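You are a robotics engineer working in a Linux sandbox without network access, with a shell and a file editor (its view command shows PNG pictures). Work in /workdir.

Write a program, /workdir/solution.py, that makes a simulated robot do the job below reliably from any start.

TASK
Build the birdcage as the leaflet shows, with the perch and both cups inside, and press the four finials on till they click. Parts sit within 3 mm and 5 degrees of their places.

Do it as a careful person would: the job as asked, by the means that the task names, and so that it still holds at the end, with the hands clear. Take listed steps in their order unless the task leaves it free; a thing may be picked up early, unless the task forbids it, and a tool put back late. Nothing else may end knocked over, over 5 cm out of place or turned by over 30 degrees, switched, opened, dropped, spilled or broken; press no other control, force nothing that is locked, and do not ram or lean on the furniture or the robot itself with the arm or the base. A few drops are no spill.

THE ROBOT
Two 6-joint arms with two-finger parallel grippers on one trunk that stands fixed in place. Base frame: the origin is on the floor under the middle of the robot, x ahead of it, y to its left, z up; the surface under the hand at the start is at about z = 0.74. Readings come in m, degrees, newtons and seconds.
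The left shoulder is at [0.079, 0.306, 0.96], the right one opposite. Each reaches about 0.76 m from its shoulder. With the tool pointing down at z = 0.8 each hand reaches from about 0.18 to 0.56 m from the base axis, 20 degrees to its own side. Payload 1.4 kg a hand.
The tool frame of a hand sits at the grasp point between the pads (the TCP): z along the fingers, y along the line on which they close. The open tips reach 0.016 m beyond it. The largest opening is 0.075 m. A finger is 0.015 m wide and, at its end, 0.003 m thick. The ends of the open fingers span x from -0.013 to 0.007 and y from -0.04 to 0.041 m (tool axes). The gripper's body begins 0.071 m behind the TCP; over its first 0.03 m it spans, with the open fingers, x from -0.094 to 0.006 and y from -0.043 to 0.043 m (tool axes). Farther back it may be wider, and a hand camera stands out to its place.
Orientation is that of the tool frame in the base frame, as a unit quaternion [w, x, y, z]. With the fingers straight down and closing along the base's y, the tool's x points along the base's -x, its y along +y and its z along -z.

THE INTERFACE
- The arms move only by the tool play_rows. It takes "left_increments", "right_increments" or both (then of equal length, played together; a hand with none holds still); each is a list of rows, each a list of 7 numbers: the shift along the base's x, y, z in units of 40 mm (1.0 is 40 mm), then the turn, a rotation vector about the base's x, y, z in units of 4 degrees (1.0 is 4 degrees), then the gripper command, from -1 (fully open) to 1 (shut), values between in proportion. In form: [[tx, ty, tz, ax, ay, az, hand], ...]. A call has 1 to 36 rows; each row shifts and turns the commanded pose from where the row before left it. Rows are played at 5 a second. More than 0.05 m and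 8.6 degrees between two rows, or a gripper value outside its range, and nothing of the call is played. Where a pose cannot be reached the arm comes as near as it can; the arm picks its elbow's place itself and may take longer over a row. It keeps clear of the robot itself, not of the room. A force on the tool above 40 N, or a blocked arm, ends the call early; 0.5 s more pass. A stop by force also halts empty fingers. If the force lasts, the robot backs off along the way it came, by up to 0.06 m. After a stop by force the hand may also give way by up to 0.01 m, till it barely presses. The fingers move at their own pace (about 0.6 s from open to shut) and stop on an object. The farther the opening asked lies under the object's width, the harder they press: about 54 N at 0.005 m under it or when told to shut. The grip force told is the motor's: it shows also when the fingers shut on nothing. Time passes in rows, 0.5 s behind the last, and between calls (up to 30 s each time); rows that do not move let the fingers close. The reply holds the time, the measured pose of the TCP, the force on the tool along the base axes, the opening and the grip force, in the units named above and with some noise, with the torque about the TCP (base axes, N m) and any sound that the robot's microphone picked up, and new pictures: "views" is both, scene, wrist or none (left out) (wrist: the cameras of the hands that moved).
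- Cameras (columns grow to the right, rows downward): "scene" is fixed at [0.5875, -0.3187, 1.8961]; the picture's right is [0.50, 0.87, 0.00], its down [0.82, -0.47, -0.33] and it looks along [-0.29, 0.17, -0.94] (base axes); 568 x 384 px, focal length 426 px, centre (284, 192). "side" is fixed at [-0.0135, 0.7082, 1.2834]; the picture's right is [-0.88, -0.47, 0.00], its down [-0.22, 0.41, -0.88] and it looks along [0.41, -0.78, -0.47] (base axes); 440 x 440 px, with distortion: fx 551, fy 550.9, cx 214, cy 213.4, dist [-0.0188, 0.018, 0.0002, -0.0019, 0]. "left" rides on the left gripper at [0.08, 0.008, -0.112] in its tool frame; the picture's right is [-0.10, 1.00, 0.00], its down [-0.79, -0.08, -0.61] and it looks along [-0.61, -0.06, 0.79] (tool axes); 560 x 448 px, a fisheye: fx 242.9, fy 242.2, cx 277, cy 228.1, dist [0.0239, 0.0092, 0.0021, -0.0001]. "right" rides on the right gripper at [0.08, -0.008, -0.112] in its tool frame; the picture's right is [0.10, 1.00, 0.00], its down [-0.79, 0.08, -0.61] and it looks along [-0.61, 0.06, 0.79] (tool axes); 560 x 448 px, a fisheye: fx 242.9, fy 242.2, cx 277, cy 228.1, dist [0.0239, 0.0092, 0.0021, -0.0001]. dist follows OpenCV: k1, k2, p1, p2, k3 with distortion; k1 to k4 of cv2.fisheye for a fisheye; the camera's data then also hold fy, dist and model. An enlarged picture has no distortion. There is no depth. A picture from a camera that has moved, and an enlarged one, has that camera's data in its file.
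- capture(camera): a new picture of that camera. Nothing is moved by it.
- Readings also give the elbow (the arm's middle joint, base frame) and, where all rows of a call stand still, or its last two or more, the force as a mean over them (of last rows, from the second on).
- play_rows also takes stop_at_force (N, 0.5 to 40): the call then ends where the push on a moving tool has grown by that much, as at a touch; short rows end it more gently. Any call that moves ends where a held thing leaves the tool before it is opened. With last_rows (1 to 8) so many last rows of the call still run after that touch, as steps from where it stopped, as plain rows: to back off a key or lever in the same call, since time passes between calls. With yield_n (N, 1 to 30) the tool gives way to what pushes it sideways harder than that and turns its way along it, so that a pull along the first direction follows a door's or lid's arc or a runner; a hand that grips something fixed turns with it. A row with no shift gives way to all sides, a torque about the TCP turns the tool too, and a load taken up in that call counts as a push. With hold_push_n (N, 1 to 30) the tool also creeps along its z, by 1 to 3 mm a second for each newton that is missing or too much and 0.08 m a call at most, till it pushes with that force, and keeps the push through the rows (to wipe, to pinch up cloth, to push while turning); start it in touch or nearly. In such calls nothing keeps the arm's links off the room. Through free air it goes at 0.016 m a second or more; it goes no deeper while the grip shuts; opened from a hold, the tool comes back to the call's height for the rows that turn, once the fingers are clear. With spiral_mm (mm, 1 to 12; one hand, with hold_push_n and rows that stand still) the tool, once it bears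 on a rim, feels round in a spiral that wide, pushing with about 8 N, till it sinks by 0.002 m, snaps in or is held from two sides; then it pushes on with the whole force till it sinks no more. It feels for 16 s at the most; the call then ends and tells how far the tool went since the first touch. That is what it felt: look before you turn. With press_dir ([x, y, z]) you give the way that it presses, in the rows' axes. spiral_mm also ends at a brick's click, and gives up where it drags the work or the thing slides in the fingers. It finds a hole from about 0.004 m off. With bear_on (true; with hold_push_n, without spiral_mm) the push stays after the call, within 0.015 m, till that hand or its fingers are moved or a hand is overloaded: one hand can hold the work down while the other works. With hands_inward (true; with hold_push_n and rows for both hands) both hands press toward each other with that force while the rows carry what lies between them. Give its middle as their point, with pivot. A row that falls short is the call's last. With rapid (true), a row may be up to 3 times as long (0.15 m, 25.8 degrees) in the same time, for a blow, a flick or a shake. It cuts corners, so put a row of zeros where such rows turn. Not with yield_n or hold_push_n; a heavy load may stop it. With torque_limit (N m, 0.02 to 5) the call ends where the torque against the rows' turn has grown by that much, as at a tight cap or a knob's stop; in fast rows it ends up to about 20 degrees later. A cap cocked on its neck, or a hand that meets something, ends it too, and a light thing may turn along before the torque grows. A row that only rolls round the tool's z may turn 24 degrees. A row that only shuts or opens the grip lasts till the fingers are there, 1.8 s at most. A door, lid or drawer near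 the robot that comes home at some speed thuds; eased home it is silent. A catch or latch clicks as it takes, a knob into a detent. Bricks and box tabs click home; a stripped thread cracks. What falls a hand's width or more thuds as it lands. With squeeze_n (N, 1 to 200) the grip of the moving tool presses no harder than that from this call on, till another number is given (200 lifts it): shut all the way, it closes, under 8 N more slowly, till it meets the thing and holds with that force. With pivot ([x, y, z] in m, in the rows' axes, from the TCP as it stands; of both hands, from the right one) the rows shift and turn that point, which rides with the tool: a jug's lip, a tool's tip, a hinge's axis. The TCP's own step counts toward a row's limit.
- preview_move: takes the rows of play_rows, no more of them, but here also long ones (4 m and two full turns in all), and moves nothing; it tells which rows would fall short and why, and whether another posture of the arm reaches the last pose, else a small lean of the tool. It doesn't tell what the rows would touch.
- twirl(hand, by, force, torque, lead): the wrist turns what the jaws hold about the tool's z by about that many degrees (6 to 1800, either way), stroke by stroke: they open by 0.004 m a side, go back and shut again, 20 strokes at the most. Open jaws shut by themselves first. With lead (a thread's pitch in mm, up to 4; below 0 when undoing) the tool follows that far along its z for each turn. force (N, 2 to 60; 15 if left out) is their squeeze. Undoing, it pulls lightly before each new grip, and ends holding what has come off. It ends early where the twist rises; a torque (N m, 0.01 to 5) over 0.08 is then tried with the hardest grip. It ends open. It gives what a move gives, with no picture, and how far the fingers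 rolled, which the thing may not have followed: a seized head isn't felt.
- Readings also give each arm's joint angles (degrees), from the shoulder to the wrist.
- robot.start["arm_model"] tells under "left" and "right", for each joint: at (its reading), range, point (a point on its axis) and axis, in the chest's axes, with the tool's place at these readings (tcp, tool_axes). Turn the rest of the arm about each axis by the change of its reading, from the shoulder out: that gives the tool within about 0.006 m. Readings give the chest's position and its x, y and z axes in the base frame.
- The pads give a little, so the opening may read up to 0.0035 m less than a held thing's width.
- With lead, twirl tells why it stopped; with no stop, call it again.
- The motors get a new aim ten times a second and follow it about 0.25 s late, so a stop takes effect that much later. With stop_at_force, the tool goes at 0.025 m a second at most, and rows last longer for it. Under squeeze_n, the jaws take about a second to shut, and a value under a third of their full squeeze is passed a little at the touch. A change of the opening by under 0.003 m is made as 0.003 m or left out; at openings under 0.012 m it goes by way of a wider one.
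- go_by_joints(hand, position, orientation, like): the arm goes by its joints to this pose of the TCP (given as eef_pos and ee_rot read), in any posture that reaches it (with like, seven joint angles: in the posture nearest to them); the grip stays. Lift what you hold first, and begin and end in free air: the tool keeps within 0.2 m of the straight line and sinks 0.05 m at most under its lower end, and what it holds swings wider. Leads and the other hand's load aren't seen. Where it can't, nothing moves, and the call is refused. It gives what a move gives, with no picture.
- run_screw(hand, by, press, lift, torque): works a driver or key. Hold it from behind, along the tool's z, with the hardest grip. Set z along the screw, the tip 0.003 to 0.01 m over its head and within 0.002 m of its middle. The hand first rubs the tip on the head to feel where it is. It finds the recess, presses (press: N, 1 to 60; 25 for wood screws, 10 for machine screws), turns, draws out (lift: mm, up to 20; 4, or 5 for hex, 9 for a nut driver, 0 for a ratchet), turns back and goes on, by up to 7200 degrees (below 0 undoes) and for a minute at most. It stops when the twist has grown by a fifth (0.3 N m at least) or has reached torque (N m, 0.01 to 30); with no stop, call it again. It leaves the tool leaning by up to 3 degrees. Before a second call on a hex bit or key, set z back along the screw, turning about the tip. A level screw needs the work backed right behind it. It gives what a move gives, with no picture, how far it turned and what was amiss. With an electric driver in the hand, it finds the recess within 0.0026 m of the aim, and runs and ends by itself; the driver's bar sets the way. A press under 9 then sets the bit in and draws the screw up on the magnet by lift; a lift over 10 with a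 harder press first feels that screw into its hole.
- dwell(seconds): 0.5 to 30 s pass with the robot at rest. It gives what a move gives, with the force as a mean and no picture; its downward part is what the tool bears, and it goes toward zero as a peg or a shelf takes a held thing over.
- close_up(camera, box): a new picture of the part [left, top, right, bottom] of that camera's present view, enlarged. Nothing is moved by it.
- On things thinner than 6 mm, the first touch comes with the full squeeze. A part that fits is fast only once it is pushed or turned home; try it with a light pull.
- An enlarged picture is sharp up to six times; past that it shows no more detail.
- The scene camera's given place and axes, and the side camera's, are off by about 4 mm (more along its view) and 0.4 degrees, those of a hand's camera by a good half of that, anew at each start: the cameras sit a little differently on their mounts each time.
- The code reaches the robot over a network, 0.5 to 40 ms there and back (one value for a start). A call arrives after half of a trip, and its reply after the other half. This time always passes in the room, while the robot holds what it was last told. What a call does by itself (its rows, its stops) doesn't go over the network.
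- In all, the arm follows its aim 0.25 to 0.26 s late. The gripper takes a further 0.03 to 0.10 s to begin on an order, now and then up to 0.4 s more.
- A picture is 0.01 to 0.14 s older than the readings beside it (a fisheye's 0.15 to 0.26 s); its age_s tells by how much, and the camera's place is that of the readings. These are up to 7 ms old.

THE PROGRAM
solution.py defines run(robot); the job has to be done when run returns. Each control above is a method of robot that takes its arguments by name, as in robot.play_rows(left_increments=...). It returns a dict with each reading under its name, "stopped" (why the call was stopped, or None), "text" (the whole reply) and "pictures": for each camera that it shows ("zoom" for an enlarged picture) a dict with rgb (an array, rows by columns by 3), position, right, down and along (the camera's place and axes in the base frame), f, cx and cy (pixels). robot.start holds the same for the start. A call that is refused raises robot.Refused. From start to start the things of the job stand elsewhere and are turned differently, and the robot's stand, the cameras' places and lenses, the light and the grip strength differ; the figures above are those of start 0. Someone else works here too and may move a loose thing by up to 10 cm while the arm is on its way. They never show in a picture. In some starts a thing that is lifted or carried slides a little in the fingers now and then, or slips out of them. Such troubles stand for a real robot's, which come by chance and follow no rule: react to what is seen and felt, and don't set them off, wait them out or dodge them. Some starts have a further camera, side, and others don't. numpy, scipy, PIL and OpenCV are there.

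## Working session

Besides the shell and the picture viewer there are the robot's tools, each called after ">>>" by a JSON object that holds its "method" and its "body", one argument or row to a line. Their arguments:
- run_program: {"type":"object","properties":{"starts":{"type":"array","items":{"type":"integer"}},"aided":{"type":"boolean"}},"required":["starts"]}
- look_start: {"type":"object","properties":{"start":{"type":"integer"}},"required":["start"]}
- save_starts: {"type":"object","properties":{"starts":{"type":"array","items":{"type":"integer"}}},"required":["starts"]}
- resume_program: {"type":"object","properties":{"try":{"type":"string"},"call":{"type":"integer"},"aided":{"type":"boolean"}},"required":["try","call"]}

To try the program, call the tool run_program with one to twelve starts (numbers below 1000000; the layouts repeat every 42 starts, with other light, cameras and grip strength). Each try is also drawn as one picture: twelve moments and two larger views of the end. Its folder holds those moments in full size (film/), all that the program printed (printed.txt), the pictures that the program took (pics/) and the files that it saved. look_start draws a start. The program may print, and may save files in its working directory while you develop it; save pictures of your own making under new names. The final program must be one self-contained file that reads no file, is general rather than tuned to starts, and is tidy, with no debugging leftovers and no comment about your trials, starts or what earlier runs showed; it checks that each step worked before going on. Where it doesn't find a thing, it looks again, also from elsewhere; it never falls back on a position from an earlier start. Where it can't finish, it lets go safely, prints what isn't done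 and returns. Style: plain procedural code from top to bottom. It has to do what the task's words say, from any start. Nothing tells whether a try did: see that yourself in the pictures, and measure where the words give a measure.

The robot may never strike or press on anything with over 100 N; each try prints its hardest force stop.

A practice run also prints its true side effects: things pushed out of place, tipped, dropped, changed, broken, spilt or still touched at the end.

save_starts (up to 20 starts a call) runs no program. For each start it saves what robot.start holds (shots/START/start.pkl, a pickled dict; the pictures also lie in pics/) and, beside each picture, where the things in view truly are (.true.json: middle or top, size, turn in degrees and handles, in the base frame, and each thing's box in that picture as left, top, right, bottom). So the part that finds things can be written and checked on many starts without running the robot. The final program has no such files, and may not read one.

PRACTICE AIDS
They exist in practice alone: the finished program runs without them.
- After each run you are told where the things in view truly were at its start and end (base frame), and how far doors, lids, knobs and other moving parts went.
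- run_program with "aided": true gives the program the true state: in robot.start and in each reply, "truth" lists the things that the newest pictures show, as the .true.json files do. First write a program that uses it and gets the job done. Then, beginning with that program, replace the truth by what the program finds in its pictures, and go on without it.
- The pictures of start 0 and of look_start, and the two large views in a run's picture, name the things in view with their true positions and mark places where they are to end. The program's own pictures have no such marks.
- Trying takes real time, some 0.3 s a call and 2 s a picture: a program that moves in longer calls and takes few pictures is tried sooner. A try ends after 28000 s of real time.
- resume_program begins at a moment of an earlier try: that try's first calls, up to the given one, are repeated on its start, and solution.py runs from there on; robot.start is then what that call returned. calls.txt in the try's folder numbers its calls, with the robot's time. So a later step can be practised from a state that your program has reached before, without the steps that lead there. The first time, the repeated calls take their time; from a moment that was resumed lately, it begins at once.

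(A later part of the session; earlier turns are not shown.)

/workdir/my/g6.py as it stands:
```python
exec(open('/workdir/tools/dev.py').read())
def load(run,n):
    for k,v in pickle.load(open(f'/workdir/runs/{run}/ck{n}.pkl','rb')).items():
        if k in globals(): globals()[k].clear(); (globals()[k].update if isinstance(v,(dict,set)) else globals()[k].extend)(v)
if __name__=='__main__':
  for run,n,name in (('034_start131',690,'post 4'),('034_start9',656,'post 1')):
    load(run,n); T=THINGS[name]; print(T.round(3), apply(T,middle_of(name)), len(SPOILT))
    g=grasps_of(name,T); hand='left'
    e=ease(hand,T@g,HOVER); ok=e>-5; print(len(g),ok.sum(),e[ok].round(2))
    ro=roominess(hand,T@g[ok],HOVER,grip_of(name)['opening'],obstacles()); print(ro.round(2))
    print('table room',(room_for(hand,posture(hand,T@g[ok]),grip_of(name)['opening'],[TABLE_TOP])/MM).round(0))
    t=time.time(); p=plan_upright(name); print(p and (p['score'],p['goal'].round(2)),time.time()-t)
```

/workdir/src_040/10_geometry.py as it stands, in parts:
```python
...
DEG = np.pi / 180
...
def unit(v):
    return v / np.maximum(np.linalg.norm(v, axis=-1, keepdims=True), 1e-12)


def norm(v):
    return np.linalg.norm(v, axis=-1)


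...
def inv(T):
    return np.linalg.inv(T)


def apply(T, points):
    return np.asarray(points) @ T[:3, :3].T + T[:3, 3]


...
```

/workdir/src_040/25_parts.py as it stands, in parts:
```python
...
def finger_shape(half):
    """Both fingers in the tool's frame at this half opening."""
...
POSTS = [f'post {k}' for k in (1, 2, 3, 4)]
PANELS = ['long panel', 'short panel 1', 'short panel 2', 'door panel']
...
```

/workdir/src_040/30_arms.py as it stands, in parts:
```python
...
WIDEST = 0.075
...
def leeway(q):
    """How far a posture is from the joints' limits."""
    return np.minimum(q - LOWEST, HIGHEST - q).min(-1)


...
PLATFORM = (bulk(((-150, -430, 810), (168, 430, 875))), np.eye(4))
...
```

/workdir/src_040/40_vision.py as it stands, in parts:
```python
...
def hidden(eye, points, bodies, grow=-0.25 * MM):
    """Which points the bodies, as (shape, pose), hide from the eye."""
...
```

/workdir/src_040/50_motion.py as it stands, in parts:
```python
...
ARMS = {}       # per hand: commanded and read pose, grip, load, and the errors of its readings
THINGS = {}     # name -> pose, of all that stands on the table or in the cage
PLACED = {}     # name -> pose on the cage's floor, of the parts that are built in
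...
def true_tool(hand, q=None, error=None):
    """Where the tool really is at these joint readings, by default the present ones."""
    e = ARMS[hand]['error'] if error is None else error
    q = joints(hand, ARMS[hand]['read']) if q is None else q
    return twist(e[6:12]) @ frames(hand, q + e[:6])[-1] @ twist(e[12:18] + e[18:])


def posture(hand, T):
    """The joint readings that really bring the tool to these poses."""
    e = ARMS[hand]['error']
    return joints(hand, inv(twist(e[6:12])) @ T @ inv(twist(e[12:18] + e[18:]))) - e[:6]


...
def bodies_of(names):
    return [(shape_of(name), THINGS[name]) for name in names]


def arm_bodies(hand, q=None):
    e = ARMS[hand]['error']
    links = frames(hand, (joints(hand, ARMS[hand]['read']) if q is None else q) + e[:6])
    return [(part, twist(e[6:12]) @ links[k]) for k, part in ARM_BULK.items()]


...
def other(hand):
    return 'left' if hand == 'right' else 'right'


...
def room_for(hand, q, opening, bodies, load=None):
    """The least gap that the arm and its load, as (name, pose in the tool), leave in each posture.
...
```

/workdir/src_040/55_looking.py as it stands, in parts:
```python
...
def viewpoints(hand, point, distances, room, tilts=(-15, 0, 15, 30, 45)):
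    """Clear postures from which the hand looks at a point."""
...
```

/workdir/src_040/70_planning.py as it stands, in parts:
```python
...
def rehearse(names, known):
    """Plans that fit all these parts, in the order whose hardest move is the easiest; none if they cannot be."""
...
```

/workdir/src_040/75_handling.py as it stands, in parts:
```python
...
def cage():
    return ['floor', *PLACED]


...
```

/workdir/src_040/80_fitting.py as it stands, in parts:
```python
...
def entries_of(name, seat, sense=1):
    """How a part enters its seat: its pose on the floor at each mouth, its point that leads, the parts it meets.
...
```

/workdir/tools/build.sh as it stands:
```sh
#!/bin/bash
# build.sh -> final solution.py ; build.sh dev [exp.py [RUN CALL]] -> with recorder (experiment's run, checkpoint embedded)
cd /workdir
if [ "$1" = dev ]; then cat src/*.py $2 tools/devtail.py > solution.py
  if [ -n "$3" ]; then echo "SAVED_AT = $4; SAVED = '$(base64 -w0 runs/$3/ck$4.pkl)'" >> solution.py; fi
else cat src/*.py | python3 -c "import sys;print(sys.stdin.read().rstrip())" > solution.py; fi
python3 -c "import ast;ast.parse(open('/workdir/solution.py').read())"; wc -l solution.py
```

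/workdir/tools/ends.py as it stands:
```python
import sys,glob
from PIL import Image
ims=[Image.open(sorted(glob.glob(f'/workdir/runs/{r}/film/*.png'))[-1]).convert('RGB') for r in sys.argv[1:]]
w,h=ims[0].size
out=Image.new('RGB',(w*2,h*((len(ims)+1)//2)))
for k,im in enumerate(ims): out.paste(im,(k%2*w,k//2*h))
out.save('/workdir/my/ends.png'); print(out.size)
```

```bash
cd /workdir; cat src/70_planning.py
```

```text
# ---------------------------------------------------------------- choosing grasps and places

HOVER = 0.05        # how far over a thing the open hand stops to look at it
CLEAR = 0.025       # how far over its seat's mouth a part is brought
TILTS = np.array([pointing(0, tilt) for tilt in np.arange(-180, 180, 5) * DEG])
ASKEW_TILTS = np.array([pointing(0, tilt) for tilt in np.r_[-45:-30:1.5, -30:55:5] * DEG])     # also under the platform
PINCH_TILTS = np.array([pointing(0, side * tilt) @ shift(side * np.cos(tilt) * 6 * MM * X)      # by the lower corner
                        for side in (1, -1) for tilt in np.array([35, 45, 55, 70, 90, 110, 130]) * DEG])


def grasps_of(name, T, askew=0.0):
    """Tool poses in a thing's frame that close about level and come from above while it stands at T.

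    Askew, they take no heed of how it is turned, and only nip it so far above the usual point, on its outer side."""
    grip, upright = grip_of(name), turn(-rotation_of(T)) @ shift(3 * MM, 0, askew) if askew else np.eye(4)
    tilts = PINCH_TILTS if toppled(name) else ASKEW_TILTS if askew else TILTS
    heights = (0.6, 1, 1.35) if toppled(name) else (1,)
    points = {tuple(grip['point'] * [side, 1, height]) for side in (1, -1) for height in heights}
    yaws = np.array([shift(point) @ upright @ turn(yaw * Z) for point in points for yaw in grip['yaws']])
    grasps = np.vstack(yaws[:, None] @ tilts @ shift(4 * MM * Z - FINGERTIP if askew else -grip['pad']))
    tools, slope = T @ grasps, 0.72 if name in tumbled() else 0.27
    return grasps[(np.abs(tools[:, 2, 1]) < slope) & (tools[:, 2, 2] < -0.55)]


def raised(tools, height):
    """Tool poses higher up by so much; those by the robot's platform are drawn away from it as well."""
    result = np.array(tools)
    result[..., :3, 3] += height * (Z + X * np.clip((0.21 - tools[..., 0, 3:]) / 0.03, 0, 1))
    return result


def ease(hand, tools, height):
    """How well tool poses, and the way up from them, suit an arm; below -5 they cannot be taken.

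    An arm that is nearly stretched out has little reach in hand, and wobbles."""
    low, high = posture(hand, tools), posture(hand, raised(tools, height))
    free, elbow = np.minimum(leeway(low), leeway(high)), np.minimum(low[..., 2], high[..., 2])
    tilt = np.arctan2(-tools[..., 2, 0], -tools[..., 2, 2])
    score = np.minimum(free / (25 * DEG), 1) - 0.5 * (tilt / (45 * DEG) - 0.25) ** 2 - 2 * np.abs(tools[..., 2, 1])
    score -= (np.clip(62 * DEG - elbow, 0, 1) / (25 * DEG)) ** 2
    return np.where((free > 4 * DEG) & (np.abs(tilt) < 56 * DEG), score, -9)


def roominess(hand, tools, height, opening, bodies):
    """The same for the room round the hand."""
    way = np.array([raised(tools, h) for h in np.linspace(0, height, int(height / 0.03) + 2)])
    room = room_for(hand, posture(hand, way), opening, bodies).min(0)
    return np.where(room > 2.5 * MM, np.minimum(room / (8 * MM), 1), -9)


def blindness(hand, tools, points, bodies):
    """How nearly the bodies hide these points from the hand's camera at these tool poses, from 0 to 1."""
    lenses, points = (tools @ ARMS[hand]['mount'])[:, None, :3, 3], points[:, None]
    sight = points + np.linspace(0.15, 0.9, 14)[:, None] * (lenses - points)
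    return np.clip(1 - gap(np.pad(sight, ((0, 0), (0, 0), (0, 1))), bodies) / 0.01, 0, 1)


def shunned(tools):
    """How like these tool poses are to grasps that have failed."""
    return sum(np.exp(-((tools - T) ** 2 * [1, 1, 1, 600]).sum((-1, -2)) / 0.6) for T in SPOILT)


def plan_move(name, goals, drop, costs=0.0, askew=0.0):
    """The best hand, grasp and goal for lifting a thing and lowering it by so much to a goal.

    To nip it askew, whichever way it lies, the hand opens wider."""
    start, goals, wider, plans = THINGS[name], np.array(goals), 0.011 * bool(askew), []
    opening = grip_of(name)['opening'] + wider
    for hand in ARMS:
        grasps = grasps_of(name, start, askew)
        grasps = grasps[ease(hand, start @ grasps, HOVER) > -5]
        score = ease(hand, goals[:, None] @ grasps, drop) - np.reshape(costs, (-1, 1))
        score += ease(hand, start @ grasps, HOVER) - np.minimum(0.7 * shunned(start @ grasps), 2.5)
        useful = np.nonzero(score.max(0) > -5)[0]
        if not len(useful):
            continue
        bodies = obstacles(name) if name == 'floor' or name in PANELS and toppled(name) else obstacles()
        score[:, useful] += roominess(hand, start @ grasps[useful], HOVER, opening, bodies)
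        order = np.argsort(-score, axis=None)[:min((score > -4).sum(), 3000)]
        for first in range(0, len(order), 200):
            goal, grasp = np.unravel_index(order[first:first + 200], score.shape)
            tools = goals[goal] @ grasps[grasp]
            total = score[goal, grasp] + roominess(hand, tools, drop, opening, obstacles(name))
            if name not in PANELS:
                up = grip_of(name)['depth'] * Z
                total -= blindness(hand, shift(up) @ tools, goals[goal, :3, 3] + up / 3, obstacles(name)[1:])
            k = total.argmax()
            if total[k] > -4:
                plans.append({'score': total[k], 'name': name, 'hand': hand, 'grasp': grasps[grasp[k]],
                              'goal': goals[goal[k]], 'wider': wider})
                break
    return best_of(plans)


def best_of(plans):
    return max(filter(None, plans), key=lambda plan: plan['score'], default=None)


def approach_of(name):
    """How high over its seat a part arrives: a panel has to pass the posts' pins too."""
    return grip_of(name)['depth'] + CLEAR + (0.015 if name in PANELS else 0)


def reach(name, floors):
    """For floor poses and each of a part's seats, how well the best grasp suits both taking and fitting."""
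    goals = floors[:, None, None] @ SEATS[kind_of(name)]
    result = np.full(goals.shape[:3], -9.0)
    for hand in ARMS:
        grasps = grasps_of(name, THINGS[name])
        taking = ease(hand, THINGS[name] @ grasps, HOVER)
        for grasp, score in zip(grasps[taking > -5], taking[taking > -5]):
            result = np.maximum(result, np.minimum(score, ease(hand, goals @ grasp, approach_of(name))))
    return result.max(-1)


def worst_reach(names, floors, free):
    """How well like parts can be shared out among these seats, judged by the hardest one."""
    table = [reach(name, floors) for name in names]
    return np.max([np.min([np.ones(len(floors))] + [row[:, k] for row, k in zip(table, order)], 0)
                   for order in itertools.permutations(free, len(names))], 0)


def free_seats(name):
    taken = [T[:3, 3] for T in PLACED.values()] + [np.ones(3)]
    return [k for k, seat in enumerate(SEATS[kind_of(name)]) if norm(taken - seat[0, :3, 3]).min() > MM]


@contextlib.contextmanager
def imagining(floor, placed):
    """Plan as if the floor lay at this pose with these further parts, as {name: seat}, built in."""
    saved = dict(THINGS), dict(PLACED)
    PLACED.update(placed)
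    THINGS.update({name: floor @ seat for name, seat in PLACED.items()}, floor=floor)
    yield
    for table, entries in zip((THINGS, PLACED), saved):
        table.clear()
        table.update(entries)


def rehearse(names, known):
    """Plans that fit all these parts, in the order whose hardest move is the easiest; none if they cannot be."""
    key = tuple((name, *free_seats(name)) for name in names)
    if key not in known:
        orders, floor = [], THINGS['floor']
        firsts = [name for name in names if name in FALLEN] or names
        for name, k in [(name, k) for name in firsts for k in free_seats(name)]:
            plan = plan_move(name, floor @ SEATS[kind_of(name)][k], approach_of(name))
            if plan:
                with imagining(floor, {name: inv(floor) @ plan['goal']}):
                    orders.append([plan] + rehearse([like for like in names if like != name], known))
        known[key] = max((plans for plans in orders if len(plans) == len(names)), key=merit, default=[])
    return known[key]


def merit(plans):
    scores = [plan['score'] for plan in plans] or [-9]
    return min(scores) + 0.1 * np.mean(scores)


def footprint(T, margin):
    """The floor's place and the room round it, as a body."""
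    return bulk(((-106 - margin, -81 - margin, 0), (106 + margin, 81 + margin, 200))), T


def floor_places():
    """Poses in front of the robot where the floor would be clear of all big things."""
    floors = np.array([place(x, y, TABLE, yaw * DEG) for x in np.arange(0.28, 0.43, 0.02)
                       for y in np.arange(-0.2, 0.15, 0.02) for yaw in range(0, 360, 15)])
    balls = carried(floors, part_balls(SHAPES['floor']))
    room = gap(balls, bodies_of(name for name in THINGS if name not in ['floor', *CUPS, *FINIALS]))
    return floors[(room > 0.018) & (balls[..., 0].min(1) > 0.215)]


def rehearse_cage(floor):
    """The merit of the hardest step of building the cage on a floor that lies at this pose."""
    placed, merits = {}, []
    for step in (['perch'], POSTS, PANELS[:3], ['door panel'], ['roof']):
        with imagining(floor, placed):
            plans = rehearse(step, {})
        placed.update({plan['name']: inv(floor) @ plan['goal'] for plan in plans})
        merits.append(merit(plans))
    return min(merits)


def work_place():
    """Where the floor should lie so that the arms can bring every part to its seat."""
    floors = floor_places()
    score = worst_reach(POSTS, floors, range(4))
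    best = np.argsort(-score)[:150]
    floors, score = floors[best], score[best]
    for names in (['perch'], ['long panel'], ['door panel'], ['short panel 1', 'short panel 2'], ['roof']):
        score = np.minimum(score, worst_reach(names, floors, range(len(names))))
    score = np.minimum(score, [handiness(FINIALS[0], shift(-0.25 * Y) @ T[None], T)[0] for T in floors])
    score += [0.1 * np.clip((plan_move('floor', [T], 0.03) or {'score': 0})['score'] / 3, 0, 1) for T in floors]
    rehearsed = []
    for k in np.argsort(-score)[:10]:
        rehearsed.append((rehearse_cage(floors[k]), k))
        if max(rehearsed)[0] > 3.7 - 0.15 * len(rehearsed):
            break
    if max(rehearsed)[0] < -5:
        raise Trouble('there is no place to build the cage')
    return floors[max(rehearsed)[1]]


def plan_floor(goal):
    """Bring the floor to its place, or as near to it as one grasp allows."""
    floors = floor_places()
    floors = floors[gap(carried(floors, part_balls(SHAPES['floor'])), bodies_of(CUPS + FINIALS)) > 0.012]
    costs = 1.5 + 4 * norm(floors[:, :3, 3] - goal[:3, 3]) + 0.7 * norm(floors[:, :3, 0] - goal[:3, 0])
    return plan_move('floor', [goal, *floors], 0.03, np.r_[0, costs])


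def handiness(name, spots, floor):
    """How well a round part could be brought from each of these spots to the hardest of its seats."""
    grasps = np.array([[shift(grip_of(name)['point']) @ pointing(yaw * DEG, tilt * DEG) for yaw in range(0, 360, 30)]
                       for tilt in (0, 15, 30, 45)])
    result = []
    for hand in ARMS:
        taking = ease(hand, spots[:, None, None] @ grasps, HOVER).max(-1)
        fitting = ease(hand, floor @ SEATS[kind_of(name)][:, :1, None] @ grasps, approach_of(name)).max(-1)
        result.append(np.minimum(taking[:, None], fitting).max(-1))
    return np.max(result, 0).min(-1)


def room_round(name, floor):
    """What a small part has to keep out of: a cup the floor's place, a finial also the cage's shadow."""
    return footprint(floor, 70 if name in FINIALS else 15)


def lies(name):
    return THINGS[name][2, 2] < 0.7


def awkward(name, floor):
    """Whether a cup or a finial has to be moved before it can be fitted."""
    T = THINGS[name]
    near = gap(carried(T, part_balls(shape_of(name))), [room_round(name, floor)]) < 0
    return lies(name) or near or footing(name, T)[2, 3] > TABLE or handiness(name, T[None], floor)[0] < 0.2


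def plan_aside(name, floor):
    """Stand a cup or a finial on an open, handy spot; a finial that is hard to stand up is first laid handier."""
    spots = np.array([place(x, y, TABLE) for x in np.arange(0.24, 0.56, 0.04) for y in np.arange(-0.56, 0.45, 0.04)])
    balls = carried(spots, np.array([[0, 0, 0, 0.03]]))
    room = gap(balls, bodies_of(thing for thing in THINGS if thing != name))
    free = (room > 0.012) & (gap(balls, [room_round(name, floor)]) > 0)
    spots, room = spots[free], room[free]
    cost = 0.5 * norm(spots[:, :3, 3] - THINGS[name][:3, 3]) + 8 * np.maximum(0.04 - room, 0)
    cost += np.minimum(2 * (0.7 - np.minimum(handiness(name, spots, floor), 0.7)), 2)
    spots = np.vstack(spots[:, None] @ [turn(yaw * DEG * Z) for yaw in range(0, 360, 30)])
    cost = np.repeat(cost, 12)
    leans = np.array([0, 10, 20] if lies(name) else [0]) * DEG
    rests = np.array([shift(lying(name)[2, 3] * np.sin(lean) * Z) @ turn(lean * Y) for lean in leans])
    plan = plan_move(name, np.vstack(spots[:, None] @ rests), 0.03, np.ravel(cost[:, None] + 2 * leans))
    if lies(name) and not (plan and plan['score'] > 1.5):
        grasps, stood, spots = grasps_of(name, lying(name)), spots @ rests[-1], spots @ lying(name)
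        grasps = grasps[(rests[-1] @ grasps)[:, 2, 2] < -0.55]
        handy = np.max([np.minimum(ease(hand, spots[:, None] @ grasps, HOVER),
                                   ease(hand, stood[:, None] @ grasps, 0.03)).max(-1) for hand in ARMS], 0)
        cost += 2 * (1 - np.maximum(handy, -1)) + (norm(stood[:, :3, 3] - THINGS[name][:3, 3]) < 0.05)
        plan = best_of([plan, plan_move(name, spots, 0.03, cost)])
    return plan or plan_move(name, spots, 0.03, cost, MM) or plan_move(name, spots, 0.03, cost, 4 * MM)


def onward(name, poses, grasps, goals, merits, drop):
    """How well a part could be brought from each of these poses to the best of the goals, by one of the grasps."""
    result = []
    for hand in ARMS:
        arriving = np.minimum(ease(hand, goals[:, None] @ grasps, drop), np.reshape(merits, (-1, 1))).max(0)
        tools = poses[:, None] @ grasps
        score = np.minimum(ease(hand, tools, HOVER), arriving)
        if (score > -1).any():
            score[score > -1] += roominess(hand, tools[score > -1], 0.01, 0.03, obstacles(name)) - 1
        result.append(score.max(-1))
    return np.max(result, 0)


def crowding(name, poses):
    """How near a part at these poses would be to other things or the table's edge: 0 in the open, 1 all but there."""
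    balls = carried(poses, part_balls(shape_of(name)))
    inside = np.minimum(balls[..., 0] - 0.2, 0.48 - np.abs(balls[..., 1])).min(1)
    return (0.05 - np.minimum(gap(balls, bodies_of(thing for thing in THINGS if thing != name)), inside)) / 0.04


def open_places(name, lean, roll):
    spots = itertools.product(np.arange(0.26, 0.55, 0.04), np.arange(-0.44, 0.45, 0.04), range(0, 360, 30))
    poses = np.array([place(x, y, TABLE, yaw * DEG) for x, y, yaw in spots]) @ grounded(name, 0, lean, roll)
    return poses[crowding(name, poses) < 0.75]


def stands_for(name):
    """Where a fallen part can be stood, and at what cost: a panel in a free slot, another part on the table."""
    if name in PANELS:
        slots = [THINGS['rack'] @ IN_RACK[slot] for slot in PANELS if slot not in racked()]
        return np.array([T @ turn(yaw * Z) for T in slots for yaw in (0, np.pi)]), 0
    stands = open_places(name, 0, 0)
    return stands, crowding(name, stands)


def plan_upright(name):
    """Stand a fallen part where it can be taken as usual; if it lies awkwardly for that, first lay it handier."""
    (stands, cost), floor = stands_for(name), THINGS['floor']
    goals = floor @ np.vstack(SEATS[kind_of(name)][free_seats(name)])
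    with imagining(floor, {name: np.eye(4)}):
        grasps = grasps_of(name, np.eye(4))[::3]
        merits = onward(name, stands, grasps[np.abs(grasps[:, 2, 2]) > 0.7], goals, 0.8, approach_of(name)) - cost
    stands, merits = stands[merits > -1], merits[merits > -1]
    plan = plan_move(name, stands, 0.03, 1.5 * (0.8 - merits)) if len(stands) else None
    if plan and plan['score'] > 0.5 or not toppled(name) or not len(stands):
        return plan
    roll = 90 * DEG * round(np.arctan2(THINGS[name][2, 0], THINGS[name][2, 1]) / (90 * DEG))
    laid = np.vstack([THINGS[name][None], open_places(name, 90 * DEG, roll)])
    grasps = grasps_of(name, grounded(name, 0, 90 * DEG, roll))
    merits = onward(name, laid, grasps, stands, merits, 0.03) - crowding(name, laid)
    better = merits > max(merits[0] + 0.2, -1)
    return better.any() and plan_move(name, laid[better], 0.03, -2 * merits[better]) or plan


def plan_pull(goal):
    """Where the floor cannot be gripped: how to draw it nearer by a recess, along a line through its middle."""
    floor, bodies, plans = THINGS['floor'], obstacles('floor'), []
    turns = np.array([pointing(yaw * DEG, tilt * DEG) for yaw in ROUND for tilt in (0, 10, 20, 30, 40)])
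    for (x, y), length, hand in itertools.product(RECESSES.values(), (-0.1, -0.06, 0.06, 0.1), ARMS):
        way = floor[:3, :3] @ unit(np.array([x, y, 0.0])) * length
        if gap(carried(shift(way) @ floor, part_balls(SHAPES['floor'])), bodies[1:]) < 0.01:
            continue
        tools = shift(apply(floor, (x * MM, y * MM, (FLOOR_TOP - 6) * MM))) @ turns @ shift(-FINGERTIP)
        score = np.min([ease(hand, T, HOVER) + roominess(hand, T, HOVER, 0, bodies)
                        for T in (tools, shift(way) @ tools)], 0)
        if score.max() > -4:
            plans.append({'score': score.max() + 30 * way @ unit(goal[:3, 3] - floor[:3, 3]), 'hand': hand,
                          'hook': inv(floor) @ tools[score.argmax()], 'way': way})
    return best_of(plans)
```

```bash
cd /workdir; cat src/50_motion.py; python3 tools/ends.py 039_start94 039_start149 039_start138
```

```text
# ---------------------------------------------------------------- moving the arms

ARMS = {}       # per hand: commanded and read pose, grip, load, and the errors of its readings
THINGS = {}     # name -> pose, of all that stands on the table or in the cage
PLACED = {}     # name -> pose on the cage's floor, of the parts that are built in
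FALLEN = set()  # names of the things that have got out of hand, and may lie any way up
SPOILT = []     # tool poses of the grasps that have led to a mishap
BEFORE = {}     # name -> the picture from above, just before that part was taken from the rack

# The errors: joint offsets, a twist of the base, a twist of the tool, and one that holds only nearby.
ERROR_SPREAD = np.r_[np.array([1.5, 2.5, 2.5, 3.5, 2.5, 2.5]) * DEG, [7 * MM] * 3, [0.4 * DEG] * 3,
                     [3 * MM] * 3, [0.7 * DEG] * 3, [1.2 * MM] * 3, [0.3 * DEG] * 3]
PARKED = np.array([60, -30, 110, 70, 0, 0]) * DEG


class Trouble(Exception):
    """A step went wrong and has to be looked at anew."""


def reading(reply, hand):
    T = shift(reply[hand + '_eef_pos'])
    T[:3, :3] = Rotation.from_quat(np.roll(reply[hand + '_ee_rot'], -1)).as_matrix()
    return T


def take_readings(reply):
    for hand, arm in ARMS.items():
        arm.update(read=reading(reply, hand), opening=reply[hand + '_opening'],
                   force=np.array(reply[hand + '_force']))


def true_tool(hand, q=None, error=None):
    """Where the tool really is at these joint readings, by default the present ones."""
    e = ARMS[hand]['error'] if error is None else error
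    q = joints(hand, ARMS[hand]['read']) if q is None else q
    return twist(e[6:12]) @ frames(hand, q + e[:6])[-1] @ twist(e[12:18] + e[18:])


def posture(hand, T):
    """The joint readings that really bring the tool to these poses."""
    e = ARMS[hand]['error']
    return joints(hand, inv(twist(e[6:12])) @ T @ inv(twist(e[12:18] + e[18:]))) - e[:6]


def play(robot, hand, postures, **options):
    """Command the postures, one a row; gives the reason if the robot stopped early."""
    arm, rows = ARMS[hand], []
    if leeway(np.array(postures)).min() < min(leeway(aimed(hand)), 0) - DEG:
        raise Trouble(f'the {hand} arm cannot reach so far')
    for T in frames(hand, np.array(postures))[-1]:
        way, swing = (T - arm['aim'])[:3, 3], rotation_of(T @ inv(arm['aim']))
        rows.append([*way / 0.04, *swing / (4 * DEG), arm['grip']])
        arm['aim'] = T
    for k in range(0, len(rows), 36):
        reply = robot.play_rows(**{hand + '_increments': np.array(rows[k:k + 36]).tolist()}, **options)
        take_readings(reply)
        arm['heard'] += reply['text']
        stopped = reply['stopped'] or ('out of reach' if 'out of reach' in reply['text'] else None)
        if stopped:
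            arm['aim'] = arm['read']
        if arm['load'] and arm['opening'] < grip_of(arm['load'][0])['width'] / 2:
            name, arm['load'] = arm['load'][0], None
            FALLEN.add(name)
            raise Trouble(f'the {name} slipped out of the fingers')
        if stopped:
            return stopped
    return None


def aimed(hand):
    return joints(hand, ARMS[hand]['aim'])


def between(a, b, count):
    """Poses from just after a up to b on the straight line."""
    way = rotation_of(b @ inv(a))
    return np.array([shift(s * (b[:3, 3] - a[:3, 3])) @ about(a[:3, 3], s * way) @ a
                     for s in (np.arange(count) + 1) / count])


def paced(hand, path, step):
    """Rows along a chain of postures, gentle at both ends."""
    dense = np.vstack([np.linspace(a, b, 30, endpoint=False) for a, b in zip(path, path[1:])] + [path[-1]])
    T = frames(hand, dense)[-1]
    turns = Rotation.from_matrix(T[1:, :3, :3] @ np.swapaxes(T[:-1, :3, :3], 1, 2)).magnitude()
    turns = np.maximum(turns, np.abs(np.diff(dense, axis=0)).max(1))
    cost = np.r_[0, np.cumsum(np.maximum(norm(np.diff(T[:, :3, 3], axis=0)) / step, turns / (7 * DEG)))]
    speeds = [min(1, 0.35 * (k + 1), 0.35 * (count - k)) for count in [int(cost[-1]) + 3] for k in range(count)]
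    marks = np.cumsum(speeds) / sum(speeds) * cost[-1]
    return np.stack([np.interp(marks, cost, column) for column in dense.T], 1)


def go(robot, hand, path, step=0.035):
    """Move through free air along a chain of postures."""
    stopped = play(robot, hand, paced(hand, [aimed(hand), *path], step))
    if stopped:
        raise Trouble(f'the {hand} arm was stopped: {stopped}')
    arm = ARMS[hand]        # the robot's own aim creeps away from the sum of the rows, so follow it
    arm['aim'] = between(arm['aim'], arm['read'], 4)[0]


def line(robot, hand, T, step=0.015):
    go(robot, hand, posture(hand, between(true_tool(hand, aimed(hand)), T, 6)), step)


def set_grip(robot, hand, opening, **options):
    ARMS[hand]['grip'] = float(np.clip(1 - 2 * opening / WIDEST, -1, 1))
    return play(robot, hand, [aimed(hand)], **options)


def bodies_of(names):
    return [(shape_of(name), THINGS[name]) for name in names]


def arm_bodies(hand, q=None):
    e = ARMS[hand]['error']
    links = frames(hand, (joints(hand, ARMS[hand]['read']) if q is None else q) + e[:6])
    return [(part, twist(e[6:12]) @ links[k]) for k, part in ARM_BULK.items()]


def load_pose(hand):
    return true_tool(hand) @ ARMS[hand]['load'][1]


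def load_bodies(hand):
    return [(shape_of(ARMS[hand]['load'][0]), load_pose(hand))] if ARMS[hand]['load'] else []


def toppled(name):
    """Whether a part of the rack lies on its side, or lay so when it was picked up."""
    poses = [arm['plan']['start'] for arm in ARMS.values() if arm['load'] and arm['load'][0] == name]
    return name in IN_RACK and (poses + [THINGS.get(name, np.eye(4))])[0][2, 2] < 0.75


def other(hand):
    return 'left' if hand == 'right' else 'right'


def obstacles(*but):
    return [TABLE_TOP, TRUNK] + bodies_of(name for name in THINGS if name not in but)


def surroundings(hand):
    return obstacles() + arm_bodies(other(hand)) + load_bodies(other(hand))


def room_for(hand, q, opening, bodies, load=None):
    """The least gap that the arm and its load, as (name, pose in the tool), leave in each posture.

    The robot guards its trunk by its readings, so postures that read as near to it count as tight."""
    e, balls = ARMS[hand]['error'], hand_balls(hand, opening)
    as_read = gap(carried(frames(hand, q)[-1], balls), [TRUNK])
    if load:
        balls = np.vstack([balls, carried(load[1], part_balls(shape_of(load[0])))])
    return np.min([np.maximum(as_read, as_read / 4 + 4 * MM),
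                   gap(carried(true_tool(hand, q), balls), bodies + [SHOULDERS]),
                   gap(carried(twist(e[6:12]), arm_balls(hand, q + e[:6])), bodies)], 0)


def free_path(hand, goal, margin):
    """Postures that lead to the goal, straight or by a way point or two; None if none are found.

    They keep a margin to everything, which may shrink toward the ends."""
    arm, start = ARMS[hand], aimed(hand)
    bodies = surroundings(hand)
    ends = np.array([start, goal])
    end_room, end_place = room_for(hand, ends, arm['opening'], bodies, arm['load']), true_tool(hand, ends)[:, :3, 3]

    def clear(a, b):
        q = np.linspace(a, b, int(np.abs(b - a).max() / (2 * DEG)) + 2)
        away = norm(true_tool(hand, q)[:, None, :3, 3] - end_place)
        need = np.minimum((np.minimum(end_room, end_room * 0.7) - MM + 7.5 * margin * away).min(1), margin)
        return all((room_for(hand, q[k], arm['opening'], bodies, arm['load']) > need[k]).all()
                   for k in (slice(2, None, 5), slice(None)) if len(q[k]))

    if clear(start, goal):
        return [goal]
    reached = [[start], [goal]]
    for attempt in range(400):
        side = attempt % 2
        wide = min(attempt / 60, 1.5)
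        T = shift(RNG.normal(size=3) * 0.05 * wide + Z * (0.03 + 0.012 * (attempt % 17))) @ true_tool(hand, ends[side])
        way = posture(hand, T) + RNG.normal(size=6) * 0.1 * wide
        if leeway(way) < 0:
            way = ends[side] + (PARKED * [0, 1, 1, 1, 1, 1] - ends[side]) * [0, 1, 1, 1, 1, 0] * RNG.uniform(0.1, 1)
        if clear(ends[side], way):
            reached[side].append(way)
            for across in reached[1 - side][:1] + reached[1 - side][1:][-3:]:
                if clear(way, across):
                    return [across, way, goal] if side else [way, across, goal]
    return None


def travel(robot, hand, goal):
    """Go to a posture by a roomy way, resting at its corners; big loads, which may sag and swing, get more room."""
    load = ARMS[hand]['load']
    if np.abs(goal - aimed(hand)).max() < 1.5 * DEG:
        return
    margins = (0.048, 0.04, 0.03, 0.02) if load and load[0] in [*IN_RACK, 'roof'] else (0.03, 0.02)
    path = next(filter(None, (free_path(hand, goal, margin) for margin in margins)), None)
    if not path:
        raise Trouble(f'the {hand} arm finds no free way')
    for corner in path:
        go(robot, hand, [corner], 0.03 if load else 0.04)


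def park(robot, hand):
    travel(robot, hand, PARKED * [SIDE[hand], 1, 1, 1, 1, 1])


(1280, 800)
```

View /workdir/my/ends.png

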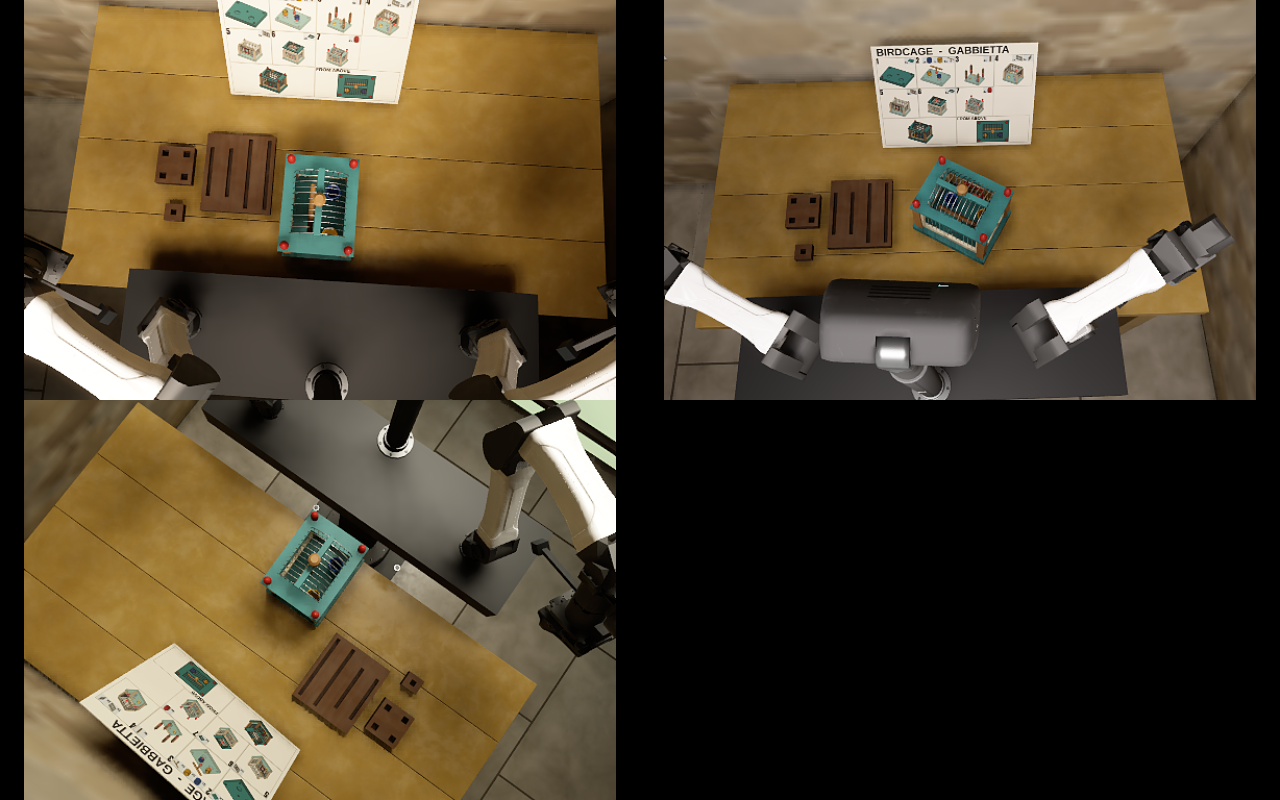

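```bash
cd /workdir; grep -n "WATCH" runs/039_start149/dev.txt | head -20; tools/build.sh dev "" >/dev/null; cat > my/w1.py <<'EOF'
exec(open('/workdir/my/g6.py').read().split("if __name__")[0])
load('039_start149',699)
name='short panel 2'
print(THINGS['floor'].round(3), list(PLACED))
plans=rehearse([n for n in PANELS[:3] if n not in PLACED],{})
p=plans[0]; print(p['name'],p['hand'],p['score'],p['goal'].round(3))
hand=p['hand']; eye=other(hand); goal=p['goal']; held=inv(p['grasp'])
middle = apply(THINGS['floor'], (0, 0, 0.15))
pt=(middle + goal[:3, 3] * [1, 1, 0] + middle * [0, 0, 1]) / 2
print(pt)
lowered = arm_bodies(hand, posture(hand, goal @ inv(held)))
print('arm q', (posture(hand, goal @ inv(held))/DEG).round())
for dists,room,tilts in (((0.17,0.21,0.25,0.3),0.04,(30,45,60,75)),((0.17,0.21,0.25,0.3),0.02,(30,45,60,75)),((0.17,0.21,0.25,0.3,0.35,0.4),0.03,(-15,0,15,30,45,60,75,90))):
    o=viewpoints(eye,pt,dists,room,tilts)
    r=room_for(eye,o,WIDEST,lowered) if len(o) else []
    print(len(o), np.sort(r)[::-1][:12].round(3))
EOF
python3 my/w1.py
```

```text
556: 882.5 #589 WATCH True [ 57. -45. 121.  61. -10.   9.] eye [ 274. -116.  326.]
623: 976.4 #658 WATCH True [ 49. -22. 124.  34.  -5.   3.] eye [-119. -270.  270.]
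684:1054.4 #714 WATCH False [-60. -30. 110.  70.  -0.   0.] eye [-146. -311.  352.]
722:1106.2 #765 WATCH False [-60. -30. 110.  70.  -0.   0.] eye [-144. -310.  352.]
779:1206.1 #858 WATCH False [-60. -30. 110.  70.  -0.   0.] eye [-190. -295.  352.]
815:1289.2 #925 WATCH False [-60. -30. 110.  70.  -0.   0.] eye [-189. -295.  352.]
828:1308.0 #942 WATCH False [-60. -30. 110.  70.  -0.   0.] eye [-193. -291.  352.]
838:1326.8 #959 WATCH False [-60. -30. 110.  70.  -0.   0.] eye [-197. -289.  352.]
912:1436.4 #1036 WATCH True [-65.   1. 103.  44.  29. -41.] eye [ 34. 283. 271.]
1141:1630.0 #1155 WATCH True [-40.   1. 105.  31. -17.  13.] eye [134. 247. 270.]
1211:1715.1 #1210 WATCH True [-53. -14. 112.  37.   2.  -6.] eye [ -83. -268.  168.]
[[ 0.262 -0.965  0.     0.342]
 [ 0.965  0.262  0.    -0.04 ]
 [ 0.     0.     1.     0.74 ]
 [ 0.     0.     0.     1.   ]] ['seed cup', 'water cup', 'perch', 'post 1', 'post 2', 'post 4', 'post 3', 'long panel', 'short panel 1']
short panel 2 left 3.432954883188544 [[ 0.965  0.262  0.     0.318]
 [-0.262  0.965  0.    -0.126]
 [ 0.     0.     1.     0.764]
 [ 0.     0.     0.     1.   ]]
[ 0.3298 -0.083   0.89  ]
arm q [-66.  31.  95.  22.  30. -41.]
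19 [ 0.022  0.019  0.015  0.    -0.005 -0.006 -0.007 -0.019 -0.023 -0.026 -0.026 -0.029]
26 [ 0.022  0.022  0.019  0.015  0.011  0.    -0.001 -0.005 -0.006 -0.007 -0.015 -0.019]
24 [ 0.022  0.019  0.015  0.011  0.    -0.001 -0.005 -0.006 -0.007 -0.015 -0.019 -0.023]
```

```bash
cd /workdir; cat >> my/w1.py <<'EOF'
print('--')
seat=inv(THINGS['floor'])@goal
mouths = np.array([apply(THINGS['floor'] @ pose, point) for pose, point, _ in entries_of(name, seat)])
screens = lowered + [PLATFORM] + bodies_of(thing for thing in THINGS if thing not in cage())
for off in [(0,0,-.06),(0,0,-.12),(0,0,.06),(.06,0,0),(-.06,0,0),(0,.06,0),(0,-.06,0),(0,-.12,0),(.12,0,0),(0.06,-0.06,-.06)]:
    o=viewpoints(eye,pt+off,(0.17,0.21,0.25,0.3),0.04,(30,45,60,75))
    r=room_for(eye,o,WIDEST,lowered) if len(o) else np.zeros(0)
    o=o[r>0.04]
    if len(o):
        C=(true_tool(eye, o) @ ARMS[eye]['mount']); places=C[:,:3,3]
        view = unit(places - mouths.mean(0))
        score = np.minimum(leeway(o), 0.4) - 2 * norm(places - middle) - 0.15 * np.abs(o[:, 5])
        hid=[hidden(lens, mouths, screens).mean() for lens in places]
        score -= np.abs(view[:, 2] - 0.45) + hid
        score += np.minimum(np.abs(view @ goal[:3, 1]), 0.75)
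        k=score.argmax()
        print(off,len(o),round(score[k],2),'face',round(abs(view[k]@goal[:3,1]),2),'z',view[k,2].round(2),'dist',norm(places[k]-mouths).round(2),'hid',hid[k],'offaxis',np.degrees(np.arccos(unit(mouths-places[k])@C[k,:3,2])).round(), (o[k]/DEG).round())
    else: print(off,0)
EOF
python3 my/w1.py | sed -n '/--/,$p'
```

```text
--
(0, 0, -0.06) 1 -0.4 face 0.94 z 0.04 dist [0.23 0.27] hid 0.0 offaxis [16. 16.] [  -9.   10.  120.   66.   57. -107.]
(0, 0, -0.12) 3 -0.38 face 0.98 z -0.21 dist [0.25 0.25] hid 0.0 offaxis [16. 13.] [ -9.  -2. 150.  24.  57. -78.]
(0, 0, 0.06) 1 -0.81 face 0.61 z 0.69 dist [0.4  0.35] hid 0.5 offaxis [35. 39.] [ 27. -40. 103.  75.  11. -12.]
(0.06, 0, 0) 2 -0.02 face 0.92 z 0.32 dist [0.27 0.3 ] hid 0.0 offaxis [27. 33.] [-14.  -3. 114.  70.  58. -89.]
(-0.06, 0, 0) 1 -0.08 face 0.65 z 0.52 dist [0.41 0.35] hid 0.0 offaxis [29. 28.] [ 61. -56. 120.  73. -13.  12.]
(0, 0.06, 0) 0
(0, -0.06, 0) 1 -0.03 face 0.65 z 0.53 dist [0.4  0.34] hid 0.0 offaxis [23. 30.] [ 42. -55. 121.  71. -10.   9.]
(0, -0.12, 0) 1 -0.19 face 0.91 z 0.4 dist [0.36 0.35] hid 0.0 offaxis [16. 23.] [-23. -22. 120.  77.  42. -80.]
(0.12, 0, 0) 11 0.13 face 0.82 z 0.27 dist [0.23 0.28] hid 0.0 offaxis [29. 43.] [ -5.   8. 109.  50.  57. -71.]
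(0.06, -0.06, -0.06) 9 -0.08 face 0.84 z 0.48 dist [0.38 0.35] hid 0.0 offaxis [20. 29.] [-19. -38. 121.  75.  38. -56.]
```

```bash
cd /workdir; cat > my/w2.py <<'EOF'
import glob,re,sys
exec(open('/workdir/my/g6.py').read().split("if __name__")[0])
def best(hand,name,goal,held,offs):
    eye=other(hand)
    middle = apply(THINGS['floor'], (0, 0, 0.15))
    pt=(middle + goal[:3, 3] * [1, 1, 0] + middle * [0, 0, 1]) / 2
    lowered = arm_bodies(hand, posture(hand, goal @ inv(held)))
    seat=inv(THINGS['floor'])@goal
    mouths = np.array([apply(THINGS['floor'] @ pose, point) for pose, point, _ in entries_of(name, seat)])
    screens = lowered + [PLATFORM] + bodies_of(thing for thing in THINGS if thing not in cage())
    o=np.vstack([viewpoints(eye,pt+off,(0.17,0.21,0.25,0.3),0.04,(30,45,60,75)) for off in offs])
    o=o[room_for(eye,o,WIDEST,lowered)>0.04] if len(o) else o
    if not len(o): return 'none'
    tools=true_tool(eye, o); C=tools @ ARMS[eye]['mount']; places=C[:,:3,3]
    view = unit(places - mouths.mean(0))
    score = np.minimum(leeway(o), 0.4) - 2 * norm(places - middle) - 0.15 * np.abs(o[:, 5])
    hid=[hidden(lens, mouths, screens+[(finger_shape(37.45),T)]).mean() for lens,T in zip(places,tools)]
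    score -= np.abs(view[:, 2] - 0.45) + hid
    score += (name in PANELS)*np.minimum(np.abs(view @ goal[:3, 1]), 0.75)
    k=score.argmax()
    return f"n{len(o)} s{score[k]:.2f} face{abs(view[k]@goal[:3,1]):.2f} z{view[k,2]:.2f} d{norm(places[k]-mouths).max():.2f} h{hid[k]:.1f} off{np.degrees(np.arccos(unit(mouths-places[k])@C[k,:3,2])).max():.0f}"
for run in sys.argv[1:]:
    seen=set()
    for f in sorted(glob.glob(f'runs/{run}/ck*.pkl'),key=lambda f:int(re.findall(r'ck(\d+)',f)[0])):
        n=int(re.findall(r'ck(\d+)',f)[0]); load(run,n)
        if not all(p in PLACED for p in POSTS) or 'roof' in PLACED or any(a['load'] for a in ARMS.values()): continue
        key=tuple(PLACED)
        if key in seen: continue
        seen.add(key)
        names=[n for n in PANELS[:3] if n not in PLACED] or [n for n in ['door panel'] if n not in PLACED] or ['roof']
        try: plans=rehearse(names,{})
        except KeyError: continue
        if not plans: continue
        p=plans[0]; t=time.time()
        a=best(p['hand'],p['name'],p['goal'],inv(p['grasp']),[np.zeros(3)])
        b=best(p['hand'],p['name'],p['goal'],inv(p['grasp']),0.07*np.vstack([np.eye(3),-np.eye(3)]))
        print(run[4:],n,p['name'],p['hand'],'|',a,'|',b,round(time.time()-t,1))
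EOF
python3 my/w2.py 039_start149 039_start94 039_start138 030_start129 030_start132 030_start133 029_start126 029_start127 029_start128 029_start182
```

```text
start149 574 long panel left | n22 s-0.51 face0.35 z0.47 d0.37 h0.5 off32 | n111 s-0.06 face0.57 z0.22 d0.39 h0.0 off37 1.1
start149 642 short panel 1 left | n18 s0.50 face0.87 z0.46 d0.38 h0.0 off23 | n114 s0.49 face0.90 z0.39 d0.37 h0.0 off33 1.1
start149 699 short panel 2 left | none | n7 s-0.00 face0.91 z0.32 d0.30 h0.0 off35 0.3
start149 1019 door panel right | n47 s0.51 face0.89 z0.44 d0.34 h0.0 off26 | n255 s0.50 face0.95 z0.27 d0.28 h0.0 off29 2.0
start149 1195 roof right | n40 s-0.22 face0.86 z0.43 d0.37 h0.0 off35 | n201 s-0.30 face0.88 z0.39 d0.39 h0.0 off43 1.8
start94 520 long panel left | n26 s0.50 face0.80 z0.47 d0.40 h0.0 off27 | n144 s0.50 face0.83 z0.40 d0.39 h0.0 off36 1.5
start94 576 short panel 1 left | n26 s-0.46 face0.40 z0.45 d0.36 h0.5 off28 | n124 s-0.43 face0.63 z0.23 d0.34 h0.5 off17 1.3
start94 633 short panel 2 left | n28 s-0.21 face0.65 z0.49 d0.44 h0.5 off28 | n164 s0.28 face0.78 z0.33 d0.43 h0.0 off29 1.5
start94 690 door panel left | n6 s-0.01 face0.92 z0.31 d0.37 h0.0 off29 | n30 s0.21 face0.81 z0.46 d0.40 h0.0 off27 0.5
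start94 748 roof right | n15 s-0.28 face0.79 z0.42 d0.38 h0.0 off32 | n70 s-0.40 face0.81 z0.39 d0.40 h0.0 off40 0.8
start138 504 long panel left | n4 s-0.13 face0.91 z0.32 d0.37 h0.0 off30 | n18 s0.12 face0.74 z0.48 d0.42 h0.0 off40 0.4
start138 560 short panel 1 left | n3 s-0.83 face0.50 z0.59 d0.43 h0.5 off33 | n10 s-0.53 face0.54 z0.48 d0.41 h0.5 off40 0.4
start138 630 short panel 2 left | n22 s-0.18 face0.66 z0.50 d0.43 h0.5 off29 | n132 s0.32 face0.74 z0.44 d0.48 h0.0 off29 1.3
start138 689 door panel left | n28 s0.53 face0.88 z0.44 d0.34 h0.0 off25 | n139 s0.50 face0.82 z0.41 d0.38 h0.0 off37 1.3
start138 748 roof right | n14 s-0.34 face0.78 z0.46 d0.42 h0.0 off32 | n81 s-0.37 face0.82 z0.38 d0.41 h0.0 off41 0.9
start129 500 long panel left | n32 s-0.47 face0.31 z0.50 d0.35 h0.5 off32 | n161 s0.11 face0.54 z0.42 d0.40 h0.0 off35 1.6
start129 556 long panel left | n33 s-0.47 face0.31 z0.50 d0.35 h0.5 off32 | n165 s0.11 face0.54 z0.42 d0.40 h0.0 off35 1.5
start129 610 short panel 1 left | n6 s0.06 face0.91 z0.33 d0.35 h0.0 off29 | n39 s0.21 face0.79 z0.48 d0.38 h0.0 off25 0.6
start129 665 door panel left | n6 s-1.13 face0.31 z0.03 d0.46 h0.5 off27 | n34 s-0.03 face0.48 z0.44 d0.53 h0.0 off40 0.5
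start129 722 roof right | n5 s-0.67 face0.43 z0.46 d0.42 h0.2 off33 | n20 s-0.40 face0.68 z0.55 d0.41 h0.0 off45 0.4
start132 569 long panel left | n6 s0.09 face0.81 z0.32 d0.39 h0.0 off29 | n50 s0.20 face0.76 z0.45 d0.40 h0.0 off24 0.7
start132 624 short panel 1 left | n2 s-0.85 face0.57 z0.03 d0.44 h0.5 off28 | n34 s-0.22 face0.80 z0.42 d0.50 h0.5 off36 0.6
start132 679 short panel 2 left | n31 s0.28 face0.77 z0.27 d0.29 h0.0 off27 | n153 s0.32 face0.69 z0.49 d0.31 h0.0 off41 1.5
start132 735 door panel left | n19 s0.34 face0.78 z0.50 d0.43 h0.0 off28 | n112 s0.39 face0.82 z0.42 d0.42 h0.0 off37 1.1
start132 792 roof right | n18 s-0.31 face0.88 z0.42 d0.36 h0.0 off32 | n70 s-0.38 face0.49 z0.39 d0.41 h0.0 off42 0.8
start133 498 long panel left | n18 s0.47 face0.79 z0.47 d0.40 h0.0 off27 | n87 s0.45 face0.92 z0.30 d0.33 h0.0 off30 1.0
start133 551 short panel 1 left | n16 s-0.57 face0.50 z0.57 d0.39 h0.5 off32 | n75 s-0.49 face0.39 z0.44 d0.37 h0.5 off35 0.9
start133 606 short panel 2 left | n20 s-0.19 face0.65 z0.49 d0.43 h0.5 off29 | n117 s-0.18 face0.74 z0.44 d0.48 h0.5 off29 1.2
start133 662 door panel right | n26 s0.48 face0.79 z0.48 d0.40 h0.0 off28 | n125 s0.49 face0.82 z0.42 d0.38 h0.0 off28 1.2
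start133 718 roof right | n19 s-0.32 face0.78 z0.47 d0.41 h0.0 off33 | n100 s-0.34 face0.81 z0.40 d0.40 h0.0 off40 1.0
start126 470 long panel left | n11 s0.46 face0.79 z0.48 d0.39 h0.0 off28 | n52 s0.41 face0.89 z0.41 d0.37 h0.0 off36 0.7
start126 523 short panel 1 left | n16 s-0.08 face0.67 z0.47 d0.39 h0.5 off29 | n90 s0.33 face0.80 z0.42 d0.45 h0.0 off37 0.9
start126 577 short panel 2 left | n13 s-0.35 face0.76 z0.52 d0.47 h0.5 off29 | n76 s0.33 face0.80 z0.42 d0.45 h0.0 off37 0.9
start126 635 door panel right | n33 s0.55 face0.88 z0.44 d0.34 h0.0 off25 | n167 s0.52 face0.82 z0.41 d0.38 h0.0 off37 1.5
start126 691 roof right | n27 s-0.24 face0.66 z0.42 d0.38 h0.0 off32 | n141 s-0.31 face0.81 z0.39 d0.40 h0.0 off42 1.3
start127 456 long panel left | n19 s0.49 face0.79 z0.48 d0.39 h0.0 off28 | n95 s0.47 face0.92 z0.30 d0.32 h0.0 off30 1.0
start127 510 short panel 1 left | n16 s-0.49 face0.49 z0.55 d0.35 h0.5 off32 | n60 s-0.46 face0.39 z0.44 d0.36 h0.5 off36 0.8
start127 565 short panel 2 left | n18 s-0.33 face0.64 z0.52 d0.48 h0.5 off30 | n107 s0.32 face0.74 z0.44 d0.48 h0.0 off29 1.1
start127 633 door panel right | n24 s0.50 face0.80 z0.47 d0.39 h0.0 off27 | n129 s0.50 face0.83 z0.40 d0.38 h0.0 off37 1.1
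start127 692 roof right | n18 s-0.30 face0.78 z0.46 d0.41 h0.0 off32 | n100 s-0.33 face0.81 z0.38 d0.40 h0.0 off41 1.0
start128 469 long panel left | n44 s0.31 face0.72 z0.22 d0.37 h0.0 off30 | n212 s0.47 face0.78 z0.26 d0.32 h0.0 off30 1.9
start128 524 short panel 1 left | n8 s0.08 face0.91 z0.33 d0.35 h0.0 off29 | n42 s0.22 face0.79 z0.48 d0.38 h0.0 off25 0.6
start128 579 short panel 2 left | n8 s0.08 face0.91 z0.33 d0.35 h0.0 off29 | n41 s0.22 face0.79 z0.48 d0.38 h0.0 off25 0.5
start128 635 door panel left | n4 s-1.32 face0.36 z0.01 d0.42 h0.5 off25 | n21 s-0.58 face0.55 z-0.02 d0.41 h0.0 off32 0.5
start128 696 roof right | n5 s-0.44 face0.21 z0.41 d0.38 h0.0 off33 | n23 s-0.37 face0.68 z0.54 d0.41 h0.0 off44 0.4
start182 518 long panel right | n37 s0.59 face0.81 z0.44 d0.36 h0.0 off27 | n184 s0.51 face0.83 z0.40 d0.38 h0.0 off37 1.7
start182 573 short panel 2 left | n2 s-0.72 face0.50 z0.57 d0.39 h0.5 off32 | n25 s-0.51 face0.56 z0.65 d0.34 h0.5 off41 0.4
start182 628 short panel 1 right | n52 s0.04 face0.80 z0.43 d0.35 h0.5 off26 | n262 s0.49 face0.84 z0.24 d0.32 h0.0 off38 2.1
start182 683 door panel right | n13 s0.18 face0.93 z0.29 d0.33 h0.0 off29 | n74 s0.33 face0.82 z0.43 d0.36 h0.0 off27 0.9
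start182 737 roof right | n11 s-0.64 face0.94 z0.24 d0.45 h0.0 off30 | n55 s-0.46 face0.80 z0.41 d0.48 h0.0 off40 0.8
```

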